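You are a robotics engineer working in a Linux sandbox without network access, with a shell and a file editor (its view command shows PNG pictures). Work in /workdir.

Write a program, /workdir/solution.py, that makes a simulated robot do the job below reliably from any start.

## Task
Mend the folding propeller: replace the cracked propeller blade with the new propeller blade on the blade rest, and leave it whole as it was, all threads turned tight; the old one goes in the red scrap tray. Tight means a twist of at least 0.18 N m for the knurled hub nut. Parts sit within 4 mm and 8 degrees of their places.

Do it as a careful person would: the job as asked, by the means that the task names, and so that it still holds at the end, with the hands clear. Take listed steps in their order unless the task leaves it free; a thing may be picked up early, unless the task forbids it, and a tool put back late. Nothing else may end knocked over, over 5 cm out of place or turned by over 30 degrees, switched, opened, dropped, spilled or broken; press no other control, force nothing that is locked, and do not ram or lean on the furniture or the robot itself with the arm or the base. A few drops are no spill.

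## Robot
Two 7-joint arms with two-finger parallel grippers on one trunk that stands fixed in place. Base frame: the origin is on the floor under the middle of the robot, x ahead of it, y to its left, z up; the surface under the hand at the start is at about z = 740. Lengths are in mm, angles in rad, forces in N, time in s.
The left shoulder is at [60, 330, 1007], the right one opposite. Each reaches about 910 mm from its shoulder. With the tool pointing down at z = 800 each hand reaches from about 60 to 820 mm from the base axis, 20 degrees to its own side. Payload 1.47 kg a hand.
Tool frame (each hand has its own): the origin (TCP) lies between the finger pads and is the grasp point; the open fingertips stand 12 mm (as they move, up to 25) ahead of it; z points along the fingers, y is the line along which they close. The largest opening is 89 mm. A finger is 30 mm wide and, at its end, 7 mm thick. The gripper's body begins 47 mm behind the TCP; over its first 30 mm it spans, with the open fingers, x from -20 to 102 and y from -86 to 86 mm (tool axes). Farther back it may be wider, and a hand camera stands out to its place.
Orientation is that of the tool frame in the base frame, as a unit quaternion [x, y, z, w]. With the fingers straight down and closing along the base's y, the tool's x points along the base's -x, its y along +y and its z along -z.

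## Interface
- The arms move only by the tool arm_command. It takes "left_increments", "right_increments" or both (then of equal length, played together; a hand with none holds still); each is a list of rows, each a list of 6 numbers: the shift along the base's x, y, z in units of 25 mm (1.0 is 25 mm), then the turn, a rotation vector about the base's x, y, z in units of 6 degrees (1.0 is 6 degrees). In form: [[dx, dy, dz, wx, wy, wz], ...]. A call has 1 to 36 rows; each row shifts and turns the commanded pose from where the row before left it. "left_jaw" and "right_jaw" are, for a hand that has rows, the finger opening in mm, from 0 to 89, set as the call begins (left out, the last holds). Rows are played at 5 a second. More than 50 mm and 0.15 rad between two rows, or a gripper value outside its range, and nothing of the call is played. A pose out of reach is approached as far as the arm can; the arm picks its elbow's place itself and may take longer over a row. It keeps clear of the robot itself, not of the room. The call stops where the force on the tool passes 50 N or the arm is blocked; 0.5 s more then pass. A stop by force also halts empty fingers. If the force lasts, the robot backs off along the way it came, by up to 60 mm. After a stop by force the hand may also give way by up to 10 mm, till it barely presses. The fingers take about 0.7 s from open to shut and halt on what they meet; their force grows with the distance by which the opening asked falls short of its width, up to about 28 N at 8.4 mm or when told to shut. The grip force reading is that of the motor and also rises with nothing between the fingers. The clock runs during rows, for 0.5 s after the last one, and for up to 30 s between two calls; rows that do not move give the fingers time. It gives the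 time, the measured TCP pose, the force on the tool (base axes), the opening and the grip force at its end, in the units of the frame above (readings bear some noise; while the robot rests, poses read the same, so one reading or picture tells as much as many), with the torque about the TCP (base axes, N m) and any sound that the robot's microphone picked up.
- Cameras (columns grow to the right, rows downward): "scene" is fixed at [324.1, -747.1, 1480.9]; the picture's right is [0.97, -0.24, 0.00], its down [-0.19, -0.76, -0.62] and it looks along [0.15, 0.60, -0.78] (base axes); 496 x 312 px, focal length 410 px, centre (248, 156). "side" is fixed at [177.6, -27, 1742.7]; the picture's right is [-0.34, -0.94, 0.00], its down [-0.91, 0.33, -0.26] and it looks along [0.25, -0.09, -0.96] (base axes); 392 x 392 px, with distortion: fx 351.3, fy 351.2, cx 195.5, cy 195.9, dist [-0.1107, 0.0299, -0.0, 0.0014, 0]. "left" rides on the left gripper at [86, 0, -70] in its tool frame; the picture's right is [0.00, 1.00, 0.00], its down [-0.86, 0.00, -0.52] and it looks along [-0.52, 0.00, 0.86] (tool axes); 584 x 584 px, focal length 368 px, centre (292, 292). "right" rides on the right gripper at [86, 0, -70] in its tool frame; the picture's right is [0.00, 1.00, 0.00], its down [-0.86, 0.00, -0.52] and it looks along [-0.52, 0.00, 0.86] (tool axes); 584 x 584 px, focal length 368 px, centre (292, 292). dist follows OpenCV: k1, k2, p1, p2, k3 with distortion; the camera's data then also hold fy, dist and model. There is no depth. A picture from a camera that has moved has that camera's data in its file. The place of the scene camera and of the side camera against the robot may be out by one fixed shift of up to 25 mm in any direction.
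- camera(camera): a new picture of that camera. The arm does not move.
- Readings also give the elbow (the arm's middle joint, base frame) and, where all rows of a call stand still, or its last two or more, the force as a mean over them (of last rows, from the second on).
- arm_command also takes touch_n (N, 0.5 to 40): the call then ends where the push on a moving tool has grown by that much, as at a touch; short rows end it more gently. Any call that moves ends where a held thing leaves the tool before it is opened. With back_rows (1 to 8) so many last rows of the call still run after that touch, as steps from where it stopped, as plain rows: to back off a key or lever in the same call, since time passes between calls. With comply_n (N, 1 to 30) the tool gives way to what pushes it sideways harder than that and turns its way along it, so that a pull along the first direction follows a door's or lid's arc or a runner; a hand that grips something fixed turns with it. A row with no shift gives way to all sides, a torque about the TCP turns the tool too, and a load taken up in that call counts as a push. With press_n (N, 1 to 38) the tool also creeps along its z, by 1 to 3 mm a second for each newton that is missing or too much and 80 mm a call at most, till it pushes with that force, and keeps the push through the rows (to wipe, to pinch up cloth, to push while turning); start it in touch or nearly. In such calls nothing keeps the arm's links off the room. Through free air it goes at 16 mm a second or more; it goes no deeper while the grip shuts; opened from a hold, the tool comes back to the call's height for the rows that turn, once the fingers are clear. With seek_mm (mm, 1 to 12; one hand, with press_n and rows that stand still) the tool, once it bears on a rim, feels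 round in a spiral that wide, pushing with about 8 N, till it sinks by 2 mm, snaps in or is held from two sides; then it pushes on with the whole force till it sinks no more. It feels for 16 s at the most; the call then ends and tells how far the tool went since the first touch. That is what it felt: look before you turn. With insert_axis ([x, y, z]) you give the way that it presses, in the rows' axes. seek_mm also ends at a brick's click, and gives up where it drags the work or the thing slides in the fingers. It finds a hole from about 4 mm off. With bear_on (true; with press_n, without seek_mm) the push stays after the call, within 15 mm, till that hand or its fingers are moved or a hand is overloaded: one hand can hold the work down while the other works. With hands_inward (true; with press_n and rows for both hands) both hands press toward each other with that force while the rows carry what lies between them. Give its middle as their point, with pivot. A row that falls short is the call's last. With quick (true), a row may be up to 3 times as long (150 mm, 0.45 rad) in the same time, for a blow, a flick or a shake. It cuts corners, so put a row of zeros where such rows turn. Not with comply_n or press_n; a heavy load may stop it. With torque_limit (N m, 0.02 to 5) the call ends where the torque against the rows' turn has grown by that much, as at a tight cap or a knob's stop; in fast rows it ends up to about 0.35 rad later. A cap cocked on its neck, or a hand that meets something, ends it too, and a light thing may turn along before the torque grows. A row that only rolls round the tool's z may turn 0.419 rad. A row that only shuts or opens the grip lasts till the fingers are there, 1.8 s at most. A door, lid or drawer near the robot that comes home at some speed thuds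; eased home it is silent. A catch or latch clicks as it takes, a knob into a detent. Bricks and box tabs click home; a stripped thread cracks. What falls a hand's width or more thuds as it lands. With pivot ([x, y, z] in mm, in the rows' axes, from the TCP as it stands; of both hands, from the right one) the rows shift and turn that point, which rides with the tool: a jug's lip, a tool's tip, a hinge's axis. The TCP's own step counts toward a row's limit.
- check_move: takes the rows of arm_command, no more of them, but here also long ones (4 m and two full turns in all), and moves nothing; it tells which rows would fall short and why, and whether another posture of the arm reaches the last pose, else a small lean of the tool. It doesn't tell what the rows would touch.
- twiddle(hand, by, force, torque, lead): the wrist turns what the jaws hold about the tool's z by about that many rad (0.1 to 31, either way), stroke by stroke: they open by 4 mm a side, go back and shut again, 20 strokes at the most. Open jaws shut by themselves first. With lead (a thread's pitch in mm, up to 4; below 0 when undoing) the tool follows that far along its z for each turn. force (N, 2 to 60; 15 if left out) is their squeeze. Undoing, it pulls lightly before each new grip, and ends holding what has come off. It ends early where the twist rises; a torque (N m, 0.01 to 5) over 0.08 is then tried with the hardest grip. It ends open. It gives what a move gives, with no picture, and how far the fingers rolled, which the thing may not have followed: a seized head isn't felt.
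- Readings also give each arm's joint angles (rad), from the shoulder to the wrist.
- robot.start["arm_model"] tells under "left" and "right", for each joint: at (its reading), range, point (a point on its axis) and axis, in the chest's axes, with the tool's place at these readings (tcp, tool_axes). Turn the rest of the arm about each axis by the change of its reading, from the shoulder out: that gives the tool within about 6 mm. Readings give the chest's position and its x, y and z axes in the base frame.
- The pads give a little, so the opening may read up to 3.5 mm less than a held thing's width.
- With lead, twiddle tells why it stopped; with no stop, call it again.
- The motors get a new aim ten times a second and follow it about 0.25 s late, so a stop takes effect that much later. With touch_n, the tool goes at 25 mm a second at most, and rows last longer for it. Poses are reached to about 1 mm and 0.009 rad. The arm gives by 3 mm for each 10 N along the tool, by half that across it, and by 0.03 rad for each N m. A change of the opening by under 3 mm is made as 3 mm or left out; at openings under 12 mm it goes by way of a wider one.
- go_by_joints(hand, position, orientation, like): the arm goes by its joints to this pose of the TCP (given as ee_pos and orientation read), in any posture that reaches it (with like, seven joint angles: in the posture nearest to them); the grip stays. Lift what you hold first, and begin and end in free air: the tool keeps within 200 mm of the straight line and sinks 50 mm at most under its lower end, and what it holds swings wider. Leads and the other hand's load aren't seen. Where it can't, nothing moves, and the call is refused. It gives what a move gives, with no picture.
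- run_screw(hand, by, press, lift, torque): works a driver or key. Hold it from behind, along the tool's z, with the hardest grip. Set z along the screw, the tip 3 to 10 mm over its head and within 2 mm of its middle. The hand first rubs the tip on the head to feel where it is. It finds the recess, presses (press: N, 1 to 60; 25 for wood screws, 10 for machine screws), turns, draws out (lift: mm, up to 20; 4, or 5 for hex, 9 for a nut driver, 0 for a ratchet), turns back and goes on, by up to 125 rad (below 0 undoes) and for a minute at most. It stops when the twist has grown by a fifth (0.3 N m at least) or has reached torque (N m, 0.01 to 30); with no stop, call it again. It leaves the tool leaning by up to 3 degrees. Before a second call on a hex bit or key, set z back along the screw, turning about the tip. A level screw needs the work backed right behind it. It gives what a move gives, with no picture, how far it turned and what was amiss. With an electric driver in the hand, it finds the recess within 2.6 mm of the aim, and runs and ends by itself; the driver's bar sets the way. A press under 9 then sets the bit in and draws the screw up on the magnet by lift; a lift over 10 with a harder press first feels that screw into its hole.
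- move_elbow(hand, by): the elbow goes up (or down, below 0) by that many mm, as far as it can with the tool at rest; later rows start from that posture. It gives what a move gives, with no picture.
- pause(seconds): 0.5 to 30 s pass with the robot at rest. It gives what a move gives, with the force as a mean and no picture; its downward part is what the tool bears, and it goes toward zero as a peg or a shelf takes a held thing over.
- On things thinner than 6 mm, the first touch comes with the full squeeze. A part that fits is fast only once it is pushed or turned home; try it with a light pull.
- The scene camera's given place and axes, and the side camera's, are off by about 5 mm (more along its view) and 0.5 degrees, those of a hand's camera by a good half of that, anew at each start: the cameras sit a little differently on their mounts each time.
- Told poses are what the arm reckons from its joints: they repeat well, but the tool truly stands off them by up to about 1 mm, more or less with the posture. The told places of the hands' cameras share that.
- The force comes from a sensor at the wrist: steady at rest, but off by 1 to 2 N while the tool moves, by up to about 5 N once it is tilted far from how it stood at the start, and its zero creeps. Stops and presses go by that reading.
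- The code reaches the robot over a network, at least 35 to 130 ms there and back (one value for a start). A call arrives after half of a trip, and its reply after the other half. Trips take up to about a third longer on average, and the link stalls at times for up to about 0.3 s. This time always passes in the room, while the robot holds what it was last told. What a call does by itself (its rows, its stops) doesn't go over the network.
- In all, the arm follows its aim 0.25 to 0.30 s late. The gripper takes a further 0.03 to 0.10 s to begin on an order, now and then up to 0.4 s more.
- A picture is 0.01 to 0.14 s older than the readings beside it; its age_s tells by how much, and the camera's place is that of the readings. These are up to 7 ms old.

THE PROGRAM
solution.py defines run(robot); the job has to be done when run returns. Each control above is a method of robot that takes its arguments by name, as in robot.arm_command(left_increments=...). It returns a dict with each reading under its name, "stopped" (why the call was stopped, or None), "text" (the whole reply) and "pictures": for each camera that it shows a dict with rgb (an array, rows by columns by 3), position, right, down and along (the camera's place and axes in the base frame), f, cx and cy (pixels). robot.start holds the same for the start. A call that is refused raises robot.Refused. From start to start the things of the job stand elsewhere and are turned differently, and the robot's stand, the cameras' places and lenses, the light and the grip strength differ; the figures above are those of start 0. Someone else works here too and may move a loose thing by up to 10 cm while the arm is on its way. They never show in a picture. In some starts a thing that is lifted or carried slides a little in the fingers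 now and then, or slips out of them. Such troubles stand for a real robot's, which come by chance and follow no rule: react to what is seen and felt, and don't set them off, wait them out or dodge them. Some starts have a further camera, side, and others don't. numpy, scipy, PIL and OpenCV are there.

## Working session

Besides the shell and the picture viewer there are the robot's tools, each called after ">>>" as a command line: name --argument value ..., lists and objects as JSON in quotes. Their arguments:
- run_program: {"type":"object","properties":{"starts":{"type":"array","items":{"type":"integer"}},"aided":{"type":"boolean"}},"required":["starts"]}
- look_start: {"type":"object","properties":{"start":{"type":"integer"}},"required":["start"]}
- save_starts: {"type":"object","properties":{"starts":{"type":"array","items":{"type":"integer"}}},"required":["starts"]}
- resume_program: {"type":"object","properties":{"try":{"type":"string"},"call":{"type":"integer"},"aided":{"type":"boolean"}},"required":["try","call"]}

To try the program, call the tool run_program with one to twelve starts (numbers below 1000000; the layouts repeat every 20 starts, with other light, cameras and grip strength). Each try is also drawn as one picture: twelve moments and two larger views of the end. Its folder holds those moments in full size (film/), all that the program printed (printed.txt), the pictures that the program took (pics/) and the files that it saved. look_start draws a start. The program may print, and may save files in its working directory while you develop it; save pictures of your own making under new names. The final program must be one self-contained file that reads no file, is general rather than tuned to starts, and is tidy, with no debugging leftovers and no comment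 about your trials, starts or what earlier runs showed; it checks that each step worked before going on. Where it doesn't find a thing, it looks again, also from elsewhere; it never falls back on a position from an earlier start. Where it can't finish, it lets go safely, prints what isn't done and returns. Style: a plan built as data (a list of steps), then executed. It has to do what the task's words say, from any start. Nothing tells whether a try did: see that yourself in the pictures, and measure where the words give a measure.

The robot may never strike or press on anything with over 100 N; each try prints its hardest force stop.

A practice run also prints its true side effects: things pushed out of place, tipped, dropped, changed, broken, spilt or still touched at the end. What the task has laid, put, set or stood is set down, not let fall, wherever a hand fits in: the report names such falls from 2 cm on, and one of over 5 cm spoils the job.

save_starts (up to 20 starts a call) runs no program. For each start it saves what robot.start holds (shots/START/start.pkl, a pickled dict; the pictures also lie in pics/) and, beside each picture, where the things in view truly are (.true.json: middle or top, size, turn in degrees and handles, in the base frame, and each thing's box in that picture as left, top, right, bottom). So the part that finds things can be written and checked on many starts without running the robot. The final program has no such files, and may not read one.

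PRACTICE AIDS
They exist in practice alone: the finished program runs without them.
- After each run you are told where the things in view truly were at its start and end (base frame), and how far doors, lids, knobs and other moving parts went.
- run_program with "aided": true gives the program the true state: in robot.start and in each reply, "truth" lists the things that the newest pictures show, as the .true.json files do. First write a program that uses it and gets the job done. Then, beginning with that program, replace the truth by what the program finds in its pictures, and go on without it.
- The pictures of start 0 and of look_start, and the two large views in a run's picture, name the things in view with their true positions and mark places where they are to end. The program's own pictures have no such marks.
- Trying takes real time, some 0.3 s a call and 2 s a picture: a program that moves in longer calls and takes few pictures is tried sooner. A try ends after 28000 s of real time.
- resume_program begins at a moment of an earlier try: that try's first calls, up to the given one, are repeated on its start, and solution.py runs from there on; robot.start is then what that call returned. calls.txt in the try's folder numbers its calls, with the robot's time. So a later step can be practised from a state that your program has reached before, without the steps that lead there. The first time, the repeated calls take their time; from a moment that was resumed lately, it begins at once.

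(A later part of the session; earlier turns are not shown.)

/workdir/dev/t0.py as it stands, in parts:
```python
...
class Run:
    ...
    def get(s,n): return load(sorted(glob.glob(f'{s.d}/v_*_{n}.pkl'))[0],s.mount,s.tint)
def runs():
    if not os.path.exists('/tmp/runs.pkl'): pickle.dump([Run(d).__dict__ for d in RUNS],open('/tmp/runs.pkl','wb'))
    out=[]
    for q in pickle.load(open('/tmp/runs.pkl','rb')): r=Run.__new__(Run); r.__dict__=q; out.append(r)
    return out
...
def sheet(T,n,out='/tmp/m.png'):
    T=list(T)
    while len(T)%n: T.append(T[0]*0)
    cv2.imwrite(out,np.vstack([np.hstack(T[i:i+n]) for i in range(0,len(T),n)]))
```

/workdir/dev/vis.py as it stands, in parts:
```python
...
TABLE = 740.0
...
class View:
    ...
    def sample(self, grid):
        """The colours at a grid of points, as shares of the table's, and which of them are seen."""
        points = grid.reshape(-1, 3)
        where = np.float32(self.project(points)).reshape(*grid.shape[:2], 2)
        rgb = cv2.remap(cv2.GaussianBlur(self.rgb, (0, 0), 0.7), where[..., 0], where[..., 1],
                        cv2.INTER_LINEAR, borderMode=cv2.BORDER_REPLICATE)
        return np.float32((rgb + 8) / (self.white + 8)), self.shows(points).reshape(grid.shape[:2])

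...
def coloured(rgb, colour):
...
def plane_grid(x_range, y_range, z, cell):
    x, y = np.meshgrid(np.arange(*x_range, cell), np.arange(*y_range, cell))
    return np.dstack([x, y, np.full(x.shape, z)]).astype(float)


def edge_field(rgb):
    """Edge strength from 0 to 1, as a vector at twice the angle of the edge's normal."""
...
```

View /tmp/m.png

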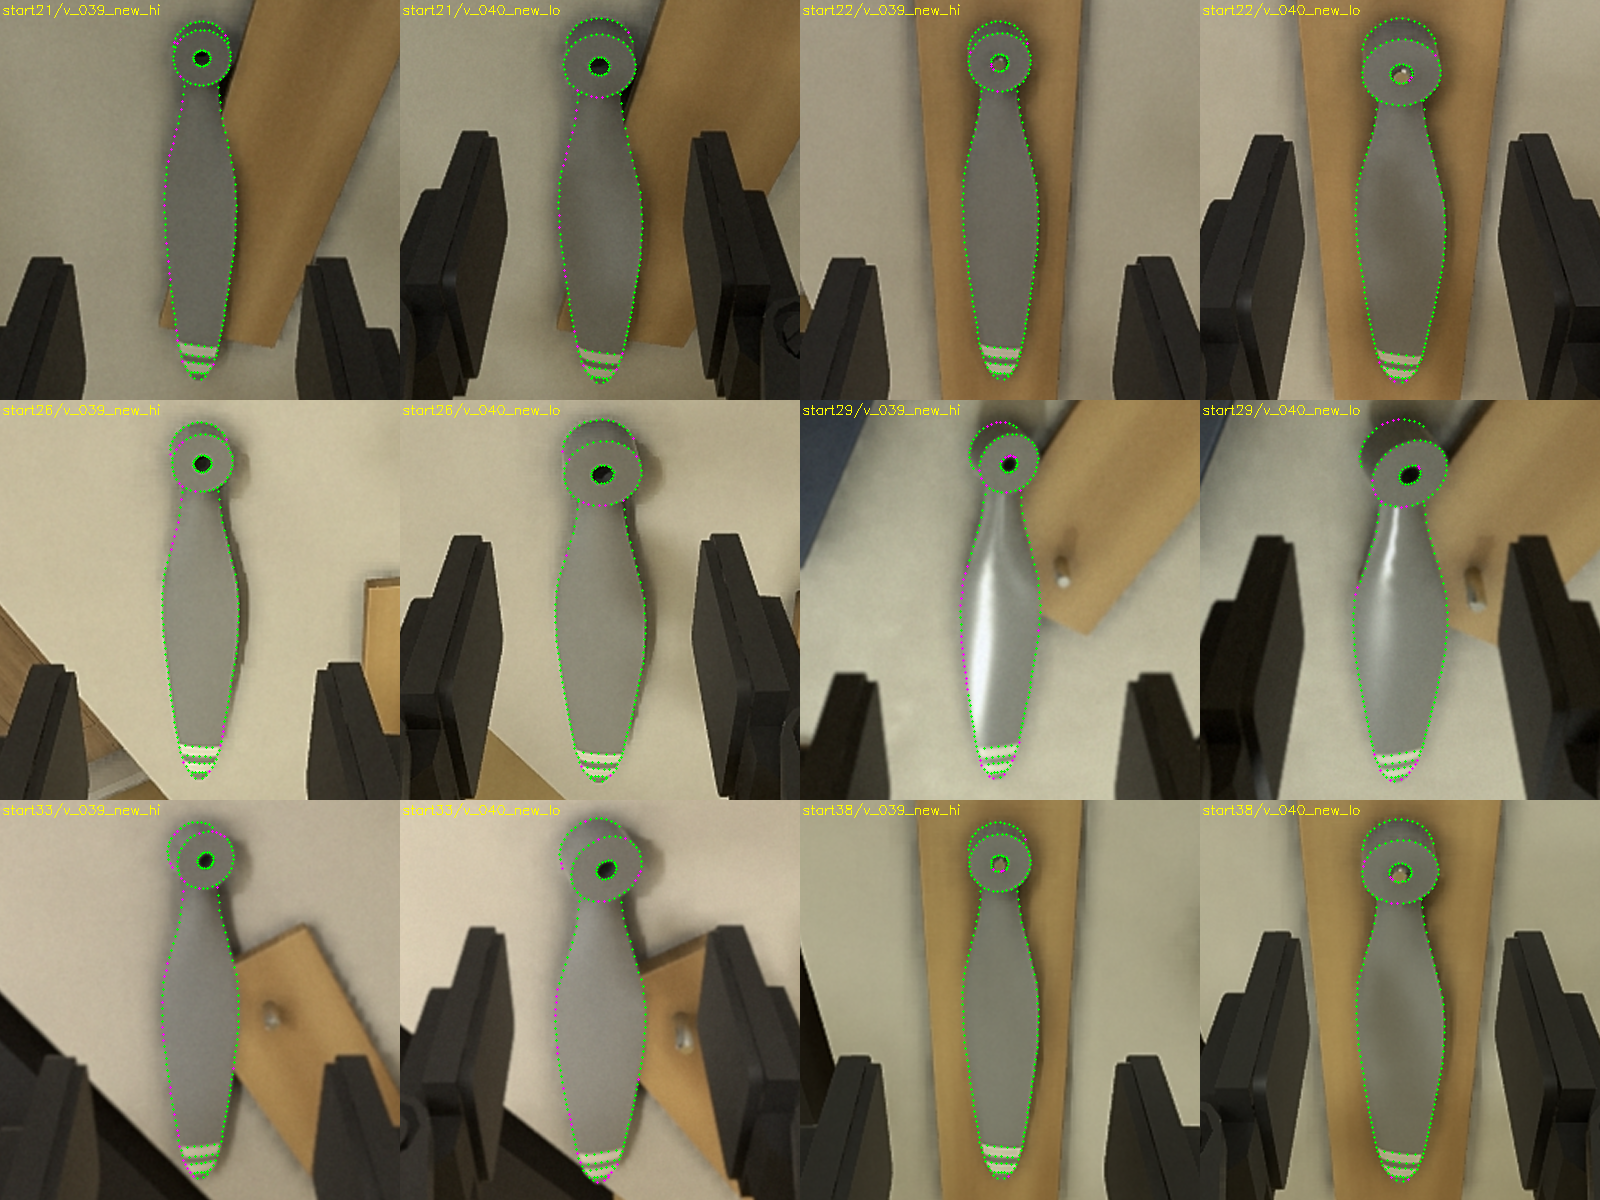

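```bash
cd /workdir; grep -h -o "the commanded pose now.\{0,260\}" -r runs/0*/printed.txt runs/0*/calls.txt runs/0*/log.txt | sort | uniq -c | sort -rn | head -5; head -c 900 runs/013_start24/calls.txt; cat >> dev/vis.py <<'EOF'


class TableMap:
    """How far each place on the table is from the nearest thing or edge, as the views show it."""
    CELL, X_RANGE, Y_RANGE = 4, (100, 900), (-780, 500)

    def __init__(self, views):
        self.grid = plane_grid(self.X_RANGE, self.Y_RANGE, TABLE, self.CELL)
        taken, known = np.zeros(self.grid.shape[:2], bool), np.zeros(self.grid.shape[:2], bool)
        for view in views:
            rgb, seen = view.sample(self.grid)
            smooth = np.linalg.norm(edge_field(rgb), axis=2) < 0.55
            taken |= seen & ~(smooth & coloured(rgb, 'table'))
            known |= seen
        _, labels, stats, _ = cv2.connectedComponentsWithStats(np.uint8(taken | ~known))
        free = (labels == 0) | (stats[labels, cv2.CC_STAT_AREA] < 8)
        self.room = self.CELL * cv2.distanceTransform(np.pad(np.uint8(free), 1), cv2.DIST_L2, 5)[1:-1, 1:-1]

    def clearance(self, points):
        cells = np.int32(np.round((points[..., :2] - self.grid[0, 0, :2]) / self.CELL))
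        return self.room[np.clip(cells[..., 1], 0, len(self.room) - 1),
                         np.clip(cells[..., 0], 0, self.room.shape[1] - 1)]
EOF
cat > dev/t6.py <<'EOF'
from t0 import *
R=runs(); ims=[]
for r in R:
    V=[r.get(f'ov{i}') for i in range(3)]; M=TableMap(V); im=np.zeros(M.grid.shape,np.float32)
    for v in (V[2],V[0],V[1]): rgb,seen=v.sample(M.grid); im[seen]=rgb[seen]*190
    im=np.clip(im[...,::-1],0,255).astype(np.uint8); im[(M.room>0)&(M.room<6)]=(255,0,255); im[(M.room>58)&(M.room<63)]=(0,255,255); im[M.room>110]=(0,200,0)
    im=np.ascontiguousarray(im[::-1]); cv2.putText(im,r.d[-2:],(2,14),0,.5,(0,255,255)); ims.append(im)
sheet(ims,8)
EOF
python dev/t6.py
```

```text
    120 the commanded pose now 
    109 the commanded pose now l
      6 the commanded pose now lies on the row's line, as far along as the tool got
1 5.2 s arm_command
2 10.4 s go_by_joints
3 10.5 s camera
4 13.1 s arm_command
5 13.2 s camera
6 18.6 s arm_command
7 18.6 s camera
8 21.4 s arm_command
9 21.5 s camera
10 24.7 s arm_command
11 24.8 s camera
12 28.0 s arm_command
13 28.0 s camera
14 29.4 s arm_command
15 29.5 s camera
16 30.8 s arm_command
17 30.9 s camera
18 31.9 s arm_command
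19 31.9 s camera
20 35.1 s arm_command
21 35.2 s camera
22 37.2 s arm_command
23 37.3 s camera
24 39.5 s arm_command
25 40.6 s arm_command
26 40.7 s camera
27 42.6 s arm_command
28 42.7 s camera
29 44.9 s arm_command
30 47.1 s arm_command
31 47.2 s camera
32 48.8 s arm_command
33 50.2 s arm_command
34 50.2 s camera
35 52.2 s arm_command
36 54.0 s arm_command
37 54.1 s camera
38 55.1 s arm_command
39 56.9 s arm_command
40 56.9 s camera
41 121.2 s twiddle
42 193.5 s twiddle
43 236.5 s twiddle
44 238.5 s arm_command
45 239.7 s arm_command
46 239.8 s 
```

View /tmp/m.png

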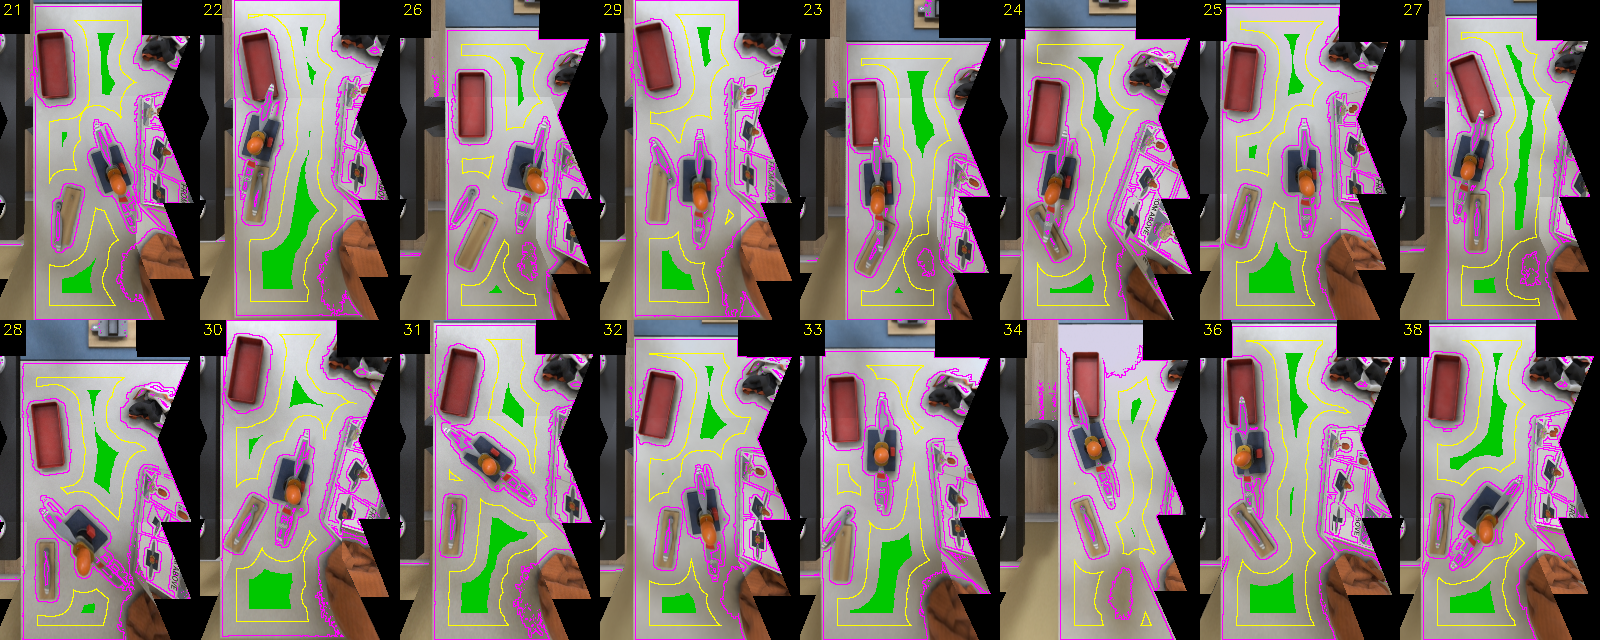

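```bash
cd /workdir && ls && ls dev runs && cat dev/vis.py
```

```text
dev
pics
runs
shots
solution.py
start0
tools_list.py
dev:
a1.py
base.py
c1.py
c2.py
c3.py
c4.py
c5.py
c6.py
c7.py
crop.py
e1.py
e10.py
e2.py
e3.py
e4.py
e5.py
e6.py
e7.py
e8.py
e9.py
ev.py
ev2.py
mk.sh
mont.py
t0.py
t1.py
t2.py
t3.py
t4.py
t5.py
t6.py
v0.py
vis.py

runs:
002_start0
003_start0
004_start0
005_start0
006_start0
007_start0
008_start0
009_start0
010_start0
011_start0
012_start21
012_start22
012_start26
012_start29
013_start23
013_start24
013_start25
013_start27
013_start28
013_start30
013_start31
013_start32
013_start33
013_start34
013_start36
013_start38
"""Mend the folding propeller: swap the cracked blade for the new one and rebuild the hub.

The right arm does the work and its hand camera does all the seeing: wire models of the parts
are fitted to the edges in its pictures. Lengths are in mm and angles in degrees. A pose is a
4 x 4 matrix. A part's frame stands at the middle of its underside (a blade's: under its eye)
with z up and x along it. The hand's frame stands at the TCP with z up the fingers, y along
their closing line and x away from the camera.
"""
import copy

import cv2
import numpy as np
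from scipy.spatial.transform import Rotation

TABLE = 740.0
PIN_RADIUS = 27.0                            # from the shaft to each blade's pin
TOOL_TO_HAND = np.diag([-1.0, 1.0, -1.0])


# ---------------------------------------------------------------------------------- poses

def pose(x=0.0, y=0.0, z=0.0, yaw=0.0):
    return moved(np.eye(4), [x, y, z, 0, 0, yaw])


def moved(X, delta):
    """X shifted by delta[:3] and turned by the rotation vector delta[3:], in its own axes."""
    step = np.eye(4)
    step[:3, :3] = Rotation.from_rotvec(np.radians(delta[3:])).as_matrix()
    step[:3, 3] = delta[:3]
    return X @ step


def apply(X, points):
    return np.asarray(points, float) @ X[:3, :3].T + X[:3, 3]


def inverse(X):
    return np.linalg.inv(X)


def yaw_of(X):
    return np.degrees(np.arctan2(X[1, 0], X[0, 0]))


def tilt_of(X):
    return np.degrees(np.arccos(np.clip(X[2, 2], -1, 1)))


def wrap(angle):
    return (angle + 180) % 360 - 180


def apart(A, B):
    """The horizontal distance between two poses."""
    return np.linalg.norm(A[:2, 3] - B[:2, 3])


def at_height(X, z):
    Y = X.copy()
    Y[2, 3] = z
    return Y


def levelled(X, z):
    return pose(X[0, 3], X[1, 3], z, yaw_of(X))


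# --------------------------------------------------------------------------------- shapes

def along(line, count):
    """Evenly spaced points of a polyline, each row with its tangent: x, y, z, tx, ty, tz."""
    line = np.asarray(line, float)
    length = np.r_[0, np.cumsum(np.linalg.norm(np.diff(line, axis=0), axis=1))]

    def at(s):
        return np.stack([np.interp(s, length, column) for column in line.T], axis=1)

    s = (np.arange(count) + 0.5) / count * length[-1]
    tangent = at(s + 0.4) - at(s - 0.4)
    return np.c_[at(s), tangent / np.linalg.norm(tangent, axis=1, keepdims=True)]


def oval(half_x, half_y, radius, z, count):
    """Edge points round a rectangle with rounded corners, anticlockwise."""
    angle = np.radians(np.arange(0.01, 361, 2.5))
    cos, sin = np.cos(angle), np.sin(angle)
    return along(np.c_[radius * cos + np.sign(cos) * (half_x - radius),
                       radius * sin + np.sign(sin) * (half_y - radius), np.full(len(cos), z)], count)


def circle(radius, z, count, x=0.0):
    return oval(radius, radius, radius, z, count) + [x, 0, 0, 0, 0, 0]


def facing(edges, eye, margin=0):
    """Which points of an anticlockwise outline lie on a wall that faces the eye."""
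    to_eye = eye - edges[:, :3]
    return to_eye[:, 0] * edges[:, 4] - to_eye[:, 1] * edges[:, 3] > margin


def unhidden(edges, eye, slabs):
    """The edge points not hidden by slabs, each (half_x, half_y, corner radius, bottom, top)."""
    points, hidden = edges[:, :3], np.zeros(len(edges), bool)
    for half_x, half_y, radius, bottom, top in slabs:
        low = np.maximum(bottom, points[:, 2])
        for share in (0.1, 0.5, 1.0):
            t = (low + share * (top - low) - points[:, 2]) / (eye[2] - points[:, 2])
            crossing = np.abs(points + t[:, None] * (eye - points))[:, :2]
            outside = np.maximum(crossing - [half_x - radius, half_y - radius], 0)
            hidden |= (top > points[:, 2] + 0.5) & (np.hypot(*outside.T) < radius - 0.15)
    return edges[~hidden]


def silhouette(points, eye, count):
    """The outline of a convex body with these surface points, as the eye sees it."""
    ahead = points.mean(0) - eye
    axes = np.linalg.svd(ahead[None])[2]
    flat = (points - eye) @ axes[1:].T / ((points - eye) @ ahead)[:, None]
    hull = cv2.convexHull(np.float32(flat / np.abs(flat).max() * 1000), returnPoints=False)[:, 0]
    return along(points[np.r_[hull, hull[0]]], count)


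BASE_TOP = oval(80, 55, 2, 12, 100)
HUB_PLATE = oval(39, 22, 19, 57.6, 60)
MOTOR = (30, 30, 30, 12, 50)
CLAMP_BOTTOM, CLAMP_TOP = oval(39, 22, 18.6, 0.5, 60), oval(39, 22, 18.6, 7.6, 60)
CLAMP_PIN_HOLES = np.r_[circle(3.5, 7.8, 12, PIN_RADIUS), circle(3.5, 7.8, 12, -PIN_RADIUS)]
CLAMP_BOSS = np.r_[circle(18.4, 14, 36), circle(3.2, 14, 12)]
NUT_BOTTOM, NUT_TOP = circle(13, 0, 40), np.r_[circle(13, 15, 40), circle(3.25, 15, 20)]
EYE_BOTTOM, EYE_TOP = circle(10.9, 0, 40), np.r_[circle(10.9, 12, 40), circle(3.15, 12, 20)]
CAP_DOME = [circle(22 * np.cos(a) ** 1.17, 22.2 + 25.3 * np.sin(a), 60)
            for a in np.radians(np.arange(0, 90, 4))]
CAP_SKIN = np.concatenate([circle(22, 0, 60)] + CAP_DOME)[:, :3]
TRAY_SKIN = np.r_[oval(119, 49.5, 10, 3, 200), oval(119.5, 50, 10, 29, 200)][:, :3]
# Sections of a blade: distance from the pin, half the width, rise of the leading edge.
AIRFOIL = np.array([[12, 6.6, 0.2], [24, 8, 0.6], [38, 11.2, 1.9], [52, 14.4, 4.3], [66, 15.5, 5.3],
                    [85, 15.4, 5.1], [115, 13.1, 3.5], [147, 10, 1.8], [160, 7.4, 1.1], [170, 2.7, 0.3]])
BLADE_RIM = np.r_[AIRFOIL * [1, -1, -1], AIRFOIL[::-1]] + [0, 0, 6]
BLADE_LINES = np.concatenate(
    [along(BLADE_RIM, 100)]
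    + [along([[s, -w, 6.8 - w / 6], [s, w, 6.8 + w / 6]], 5)                 # the white stripes
       for s, w in ((147.1, 8), (153.9, 7), (158.5, 6), (165, 4))])


def base_edges(eye):
    """The stand's foot. Its near walls mirror the table, so only the far edges are sharp."""
    return unhidden(BASE_TOP[~facing(BASE_TOP, eye, 15)], eye, [MOTOR])


def whole_stand_edges(eye):
    clamp = np.r_[CLAMP_TOP, CLAMP_PIN_HOLES] + [0, 0, 70, 0, 0, 0]
    cap = [(22, 22, 22, 78, 108), (18, 18, 18, 108, 118), (11, 11, 11, 118, 125)]
    return unhidden(np.r_[base_edges(eye), clamp], eye, cap)


def clamp_edges(eye):
    edges = np.r_[CLAMP_BOTTOM[facing(CLAMP_BOTTOM, eye)], CLAMP_TOP, CLAMP_PIN_HOLES, CLAMP_BOSS]
    return unhidden(edges, eye, [(18.4, 18.4, 18.4, 8, 14)])


def nut_edges(eye):
    return np.r_[NUT_BOTTOM[facing(NUT_BOTTOM, eye)], NUT_TOP]


def blade_edges(eye):
    bottom = EYE_BOTTOM[facing(EYE_BOTTOM, eye) & (EYE_BOTTOM[:, 0] < 7)]
    return np.r_[bottom, EYE_TOP, unhidden(BLADE_LINES, eye, [(11, 11, 11, 0, 12)])]


class Shape:
    """How a thing looks: its edges from a given eye point, its colour and its plan view."""

    def __init__(self, edges, colour, plan, level, yaws, cell):
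        self.edges, self.colour = edges, colour
        self.plan = plan[:, :2]              # its outline from above
        self.level = level                   # the height at which that outline shows
        self.yaws, self.cell = yaws, cell    # the steps of a search for it


HALF_TURN, FULL_TURN = np.arange(0, 180, 5), np.arange(0, 360, 4)
BASE = Shape(base_edges, 'blue', BASE_TOP, 12, HALF_TURN, 3)
WHOLE_STAND = Shape(whole_stand_edges, 'blue', BASE_TOP, 12, HALF_TURN, 3)
TRAY = Shape(lambda eye: silhouette(TRAY_SKIN, eye, 120), 'red', TRAY_SKIN[200:], 24, HALF_TURN, 4)
CAP = Shape(lambda eye: silhouette(CAP_SKIN, eye, 120), 'orange', CAP_SKIN[:60], 21, [0], 2)
CLAMP = Shape(clamp_edges, 'gold', CLAMP_TOP, 7, HALF_TURN[::2], 2)
NUT = Shape(nut_edges, 'grey', NUT_TOP[:40], 15, [0], 1)
BLADE = Shape(blade_edges, 'grey', np.r_[BLADE_RIM, EYE_TOP[5:35, :3]], 8, FULL_TURN, 2)


# ------------------------------------------------------------------------------- pictures

class View:
    """A picture of the hand camera, with the hand's pose and opening when it was taken."""

    def __init__(self, picture, hand, opening, mount, tint=None):
        self.rgb = np.asarray(picture['rgb'])[..., :3].astype(np.float32)
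        self.focal, self.centre = picture['f'], np.array([picture['cx'], picture['cy']]) - 0.5
        told = np.eye(4)
        told[:3, :3] = Rotation.from_matrix(
            np.c_[picture['right'], picture['down'], picture['along']]).as_matrix()
        told[:3, 3] = picture['position']
        self.camera, self.hand, self.opening = moved(told, mount), hand, opening
        upper = self.rgb[:int(0.6 * len(self.rgb)):2, ::2].reshape(-1, 3)
        pale = (upper.min(1) >= 0.65 * upper.max(1)) & (upper.sum(1) >= np.percentile(upper.sum(1), 40))
        white = np.median(upper[pale] if pale.any() else upper, axis=0) + 1     # the table's colour
        self.tint = white / white[1] if tint is None else tint
        self.white = self.tint * white[1]
        smooth = cv2.GaussianBlur(self.rgb / white[1], (0, 0), 0.8)
        self.slope = [cv2.Sobel(smooth, cv2.CV_32F, 1 - k, k, scale=1 / 8) for k in (0, 1)]

    def remounted(self, shift):
        other = copy.copy(self)
        other.camera = moved(self.camera, shift)
        return other

    def project(self, points):
        q = apply(inverse(self.camera), points)
        return self.focal * q[:, :2] / np.maximum(q[:, 2:], 1) + self.centre

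    def shows(self, points):
        """Which points lie in the picture and are not behind the fingers."""
        u, v = self.project(points).T
        rows, columns = self.rgb.shape[:2]
        inside = (u > 4) & (u < columns - 5) & (v > 4) & (v < rows - 22)
        eye = apply(inverse(self.hand), self.camera[:3, 3])
        ray = apply(inverse(self.hand), points) - eye
        tips = np.interp(self.opening, [44, 60, 89], [26, 23, 14])
        t = np.minimum((15 - eye[0]) / np.maximum(ray[:, 0], 1e-6),
                       (eye[2] + tips) / np.maximum(-ray[:, 2], 1e-6))
        end = eye + np.minimum(t, 1)[:, None] * ray
        return inside & ~((end[:, 0] > -16.5) & (np.abs(end[:, 1]) > self.opening / 2 - 1))

    def sharpness(self, pixels, normals, offsets):
        """The strength of edges across the normals, at these offsets from the pixels."""
        where = np.float32(pixels[:, None] + offsets[None, :, None] * normals[:, None])
        du, dv = (cv2.remap(s, where[..., 0], where[..., 1], cv2.INTER_LINEAR) for s in self.slope)
        nu, nv = normals[:, 0, None, None], normals[:, 1, None, None]
        across, lengthwise = du * nu + dv * nv, dv * nu - du * nv
        return np.maximum(np.linalg.norm(across, axis=2) - 0.7 * np.linalg.norm(lengthwise, axis=2), 0)

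    def sample(self, grid):
        """The colours at a grid of points, as shares of the table's, and which of them are seen."""
        points = grid.reshape(-1, 3)
        where = np.float32(self.project(points)).reshape(*grid.shape[:2], 2)
        rgb = cv2.remap(cv2.GaussianBlur(self.rgb, (0, 0), 0.7), where[..., 0], where[..., 1],
                        cv2.INTER_LINEAR, borderMode=cv2.BORDER_REPLICATE)
        return np.float32((rgb + 8) / (self.white + 8)), self.shows(points).reshape(grid.shape[:2])

    def share(self, colour, points):
        """The share of the points in view that have this colour."""
        rgb, seen = self.sample(np.asarray(points)[None])
        return (coloured(rgb, colour) & seen).sum() / max(seen.sum(), 1)


def coloured(rgb, colour):
    light = np.log(rgb[..., 1])
    red, blue = np.log(rgb[..., 0]) - light, np.log(rgb[..., 2]) - light
    return {'blue': (blue > 0.11) & (red < -0.02) & (light < -0.5),
            'red': (red > 0.5) & (blue > -0.33 * red),
            'orange': (red > 0.43) & (red < 0.95) & (blue < -0.38 * red),
            'gold': (red > 0.05) & (red < 0.48) & (blue < -0.55),
            'grey': (abs(red) < 0.12) & (abs(blue + 0.1) < 0.21) & (light < -0.15) & (light > -1.1),
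            'table': (abs(red) < 0.08) & (abs(blue + 0.06) < 0.14) & (light > -0.65)}[colour]


def plane_grid(x_range, y_range, z, cell):
    x, y = np.meshgrid(np.arange(*x_range, cell), np.arange(*y_range, cell))
    return np.dstack([x, y, np.full(x.shape, z)]).astype(float)


def edge_field(rgb):
    """Edge strength from 0 to 1, as a vector at twice the angle of the edge's normal."""
    smooth = cv2.GaussianBlur(rgb, (0, 0), 0.7)
    dx, dy = (cv2.Sobel(smooth, cv2.CV_32F, 1 - k, k, scale=1 / 8) for k in (0, 1))
    energy = (dx * dx + dy * dy).sum(2)
    field = np.dstack([(dx * dx - dy * dy).sum(2), 2 * (dx * dy).sum(2)])
    return field / (energy + 0.002)[..., None]


def match_edges(shape, X, view, reach):
    """Pair the shape's edge points with the picture's edges up to reach pixels away.

    Returns the edge points in view, their places in the camera's frame, their normals in the picture,
    the distances to the edges found, and those edges' strength from 0 to 1.
    """
    edges = shape.edges(apply(inverse(X), view.camera[:3, 3]))
    edges = edges[view.shows(apply(X, edges[:, :3]))]
    if len(edges) < 5:
        return None
    points = apply(X, edges[:, :3])
    pixels = view.project(points)
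    tangent = view.project(apply(X, edges[:, :3] + 0.2 * edges[:, 3:])) - pixels
    normals = tangent[:, ::-1] * [1, -1] / (np.linalg.norm(tangent, axis=1, keepdims=True) + 1e-9)
    offsets = np.arange(-reach - 1, reach + 1.1, 0.5)
    profile = view.sharpness(pixels, normals, offsets)
    middle = profile[:, 2:-2]
    strength = middle / (middle + 0.02) * (middle >= profile[:, 1:-3]) * (middle > profile[:, 3:-1])
    row, best = np.arange(len(edges)), (strength * np.exp(-0.5 * (offsets[2:-2] / reach) ** 2)).argmax(1)
    before, peak, after = (profile[row, best + k] for k in (0, 2, 4))
    fraction = np.clip(0.5 * (before - after) / np.minimum(before - 2 * peak + after, -1e-6), -0.5, 0.5)
    return (edges, apply(inverse(view.camera), points), normals, offsets[best + 2] + fraction,
            strength[row, best])


def adjust(shape, views, guess, spreads, start, reach):
    """Least squares on the edges. Returns how far the shape and the camera are off their guesses.

    Both are given as shifts and turns in their own axes, twelve numbers in all. The spreads say
    how far each number is expected to go; a spread of 0 holds it fixed.
    """
    spreads, delta = np.array(spreads, float), np.array(start, float)
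    free = spreads > 0
    for r in [r for r in (16, 13, 10, 7, 5, 4, 3) if r <= reach] + [2, 2, 1.5, 1.5]:
        X = moved(guess, delta[:6])
        normal = np.diag(spreads[free] ** -2)
        pull = -normal @ delta[free]
        for view in views:
            view = view.remounted(delta[6:])
            matches = match_edges(shape, X, view, r)
            if matches is None:
                continue
            edges, q, normals, miss, strength = matches
            push = view.focal / q[:, 2:] * np.c_[normals, -(normals * q[:, :2]).sum(1) / q[:, 2]]
            own = push @ (inverse(view.camera) @ X)[:3, :3]
            J = np.c_[own, np.radians(np.cross(edges[:, :3], own)), -push, -np.radians(np.cross(q, push))][:, free]
            weight = strength ** 2 / (1 + (2 * miss / r) ** 2) / max(0.6, 0.3 * r) ** 2
            normal += J.T @ (weight[:, None] * J)
            pull += J.T @ (weight * miss)
        delta[free] += np.linalg.solve(normal, pull)
    return delta


def fit(shape, views, guess, spread, rounds=1, needed=0.6):
    """The shape's pose near guess that suits the views best, and the support for it.

    Each of the rounds tries again from starts all round the best pose so far.
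    """
    spreads = np.r_[spread, np.zeros(6)]

    def attempt(start):
        delta = adjust(shape, views, guess, spreads, start, 10)
        return np.mean([support(shape, moved(guess, delta[:6]), view, needed) for view in views]), delta

    score, delta = attempt(np.zeros(12))
    for _ in range(rounds):
        if score > 0.85:
            break
        steps = [sign * 1.5 * step for step in np.diag(spreads)[spreads > 1] for sign in (1, -1)]
        score, delta = max([(score, delta)] + [attempt(delta + step) for step in steps], key=lambda a: a[0])
    return moved(guess, delta[:6]), score


def support(shape, X, view, needed=0.6):
    """From 0 to 1: how well the picture's edges bear out the shape at this pose.

    Lengthwise and crosswise edges count alike, and each kind is marked down where less than the
    needed share of it is in view.
    """
    matches = match_edges(shape, X, view, 2)
    if matches is None:
        return 0.0
    seen, _, _, miss, strength = matches
    borne_out = np.minimum(1.6 * strength, 1) * np.exp(-miss ** 2 / 2)
    every = shape.edges(apply(inverse(X), view.camera[:3, 3]))
    kinds = [[(abs(edges[:, 3]) > abs(edges[:, 4])) == lengthwise for edges in (seen, every)]
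             for lengthwise in (True, False)]
    return float(np.mean([borne_out[some].sum() / max(some.sum(), needed * whole.sum(), 1)
                          for some, whole in kinds]))


def inner_points(shape, X):
    middle = shape.plan.mean(0)
    flat = np.concatenate([middle + k * (shape.plan - middle) for k in (0.6, 0.8)])
    return apply(X, np.c_[flat, np.full(len(flat), shape.level)])


def candidates(shape, view, z, middle, radius, count=4):
    """The likeliest level poses of the shape within radius of middle, standing at height z."""
    cell, centre = shape.cell, (shape.plan.max(0) + shape.plan.min(0)) / 2
    half = int(np.linalg.norm(shape.plan - centre, axis=1).max() / cell) + 6
    span = radius + half * cell + np.linalg.norm(centre)
    grid = plane_grid(middle[0] + np.array([-span, span]), middle[1] + np.array([-span, span]),
                      z + shape.level, cell)
    rgb, seen = view.sample(grid)
    layers = np.float32(np.dstack([edge_field(rgb), coloured(rgb, shape.colour)]) * seen[..., None])
    layers = cv2.GaussianBlur(layers, (0, 0), 0.8)
    edges = shape.edges(np.array([0.01, 0.02, 1e4]))
    best, best_yaw = np.full(grid.shape[:2], -1.0), np.zeros(grid.shape[:2])
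    for yaw in shape.yaws:
        turn = pose(yaw=yaw)[:2, :2]
        body = np.zeros((2 * half + 1,) * 2, np.float32)
        cv2.fillPoly(body, [np.int32(np.round((shape.plan - centre) @ turn.T / cell)) + half], 1)
        fringe = cv2.dilate(body, np.ones((9, 9))) - body
        template = np.zeros(body.shape + (3,), np.float32)
        template[..., 2] = 0.6 * (body / body.sum() - 0.7 * fringe / fringe.sum())
        column, row = np.int32(np.round((edges[:, :2] - centre) @ turn.T / cell)).T + half
        angle = 2 * (np.arctan2(edges[:, 4], edges[:, 3]) + np.radians(yaw + 90))
        np.add.at(template, (row, column), np.c_[np.cos(angle), np.sin(angle), 0 * angle] / len(edges))
        score = cv2.matchTemplate(layers, template, cv2.TM_CCORR)
        score = np.pad(score, half, constant_values=-1)
        best_yaw[score > best] = yaw
        best = np.maximum(best, score)
    found = []
    while len(found) < count and best.max() > 0.15:
        row, column = np.unravel_index(best.argmax(), best.shape)
        found.append(pose(*grid[row, column, :2], z, best_yaw[row, column]) @ pose(*-centre))
        cv2.circle(best, (int(column), int(row)), max(half // 3, 4), -1.0, -1)
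    return found


class TableMap:
    """How far each place on the table is from the nearest thing or edge, as the views show it."""
    CELL, X_RANGE, Y_RANGE = 4, (100, 900), (-780, 500)

    def __init__(self, views):
        self.grid = plane_grid(self.X_RANGE, self.Y_RANGE, TABLE, self.CELL)
        taken, known = np.zeros(self.grid.shape[:2], bool), np.zeros(self.grid.shape[:2], bool)
        for view in views:
            rgb, seen = view.sample(self.grid)
            smooth = np.linalg.norm(edge_field(rgb), axis=2) < 0.55
            taken |= seen & ~(smooth & coloured(rgb, 'table'))
            known |= seen
        _, labels, stats, _ = cv2.connectedComponentsWithStats(np.uint8(taken | ~known))
        free = (labels == 0) | (stats[labels, cv2.CC_STAT_AREA] < 8)
        self.room = self.CELL * cv2.distanceTransform(np.pad(np.uint8(free), 1), cv2.DIST_L2, 5)[1:-1, 1:-1]

    def clearance(self, points):
        cells = np.int32(np.round((points[..., :2] - self.grid[0, 0, :2]) / self.CELL))
        return self.room[np.clip(cells[..., 1], 0, len(self.room) - 1),
                         np.clip(cells[..., 0], 0, self.room.shape[1] - 1)]
```

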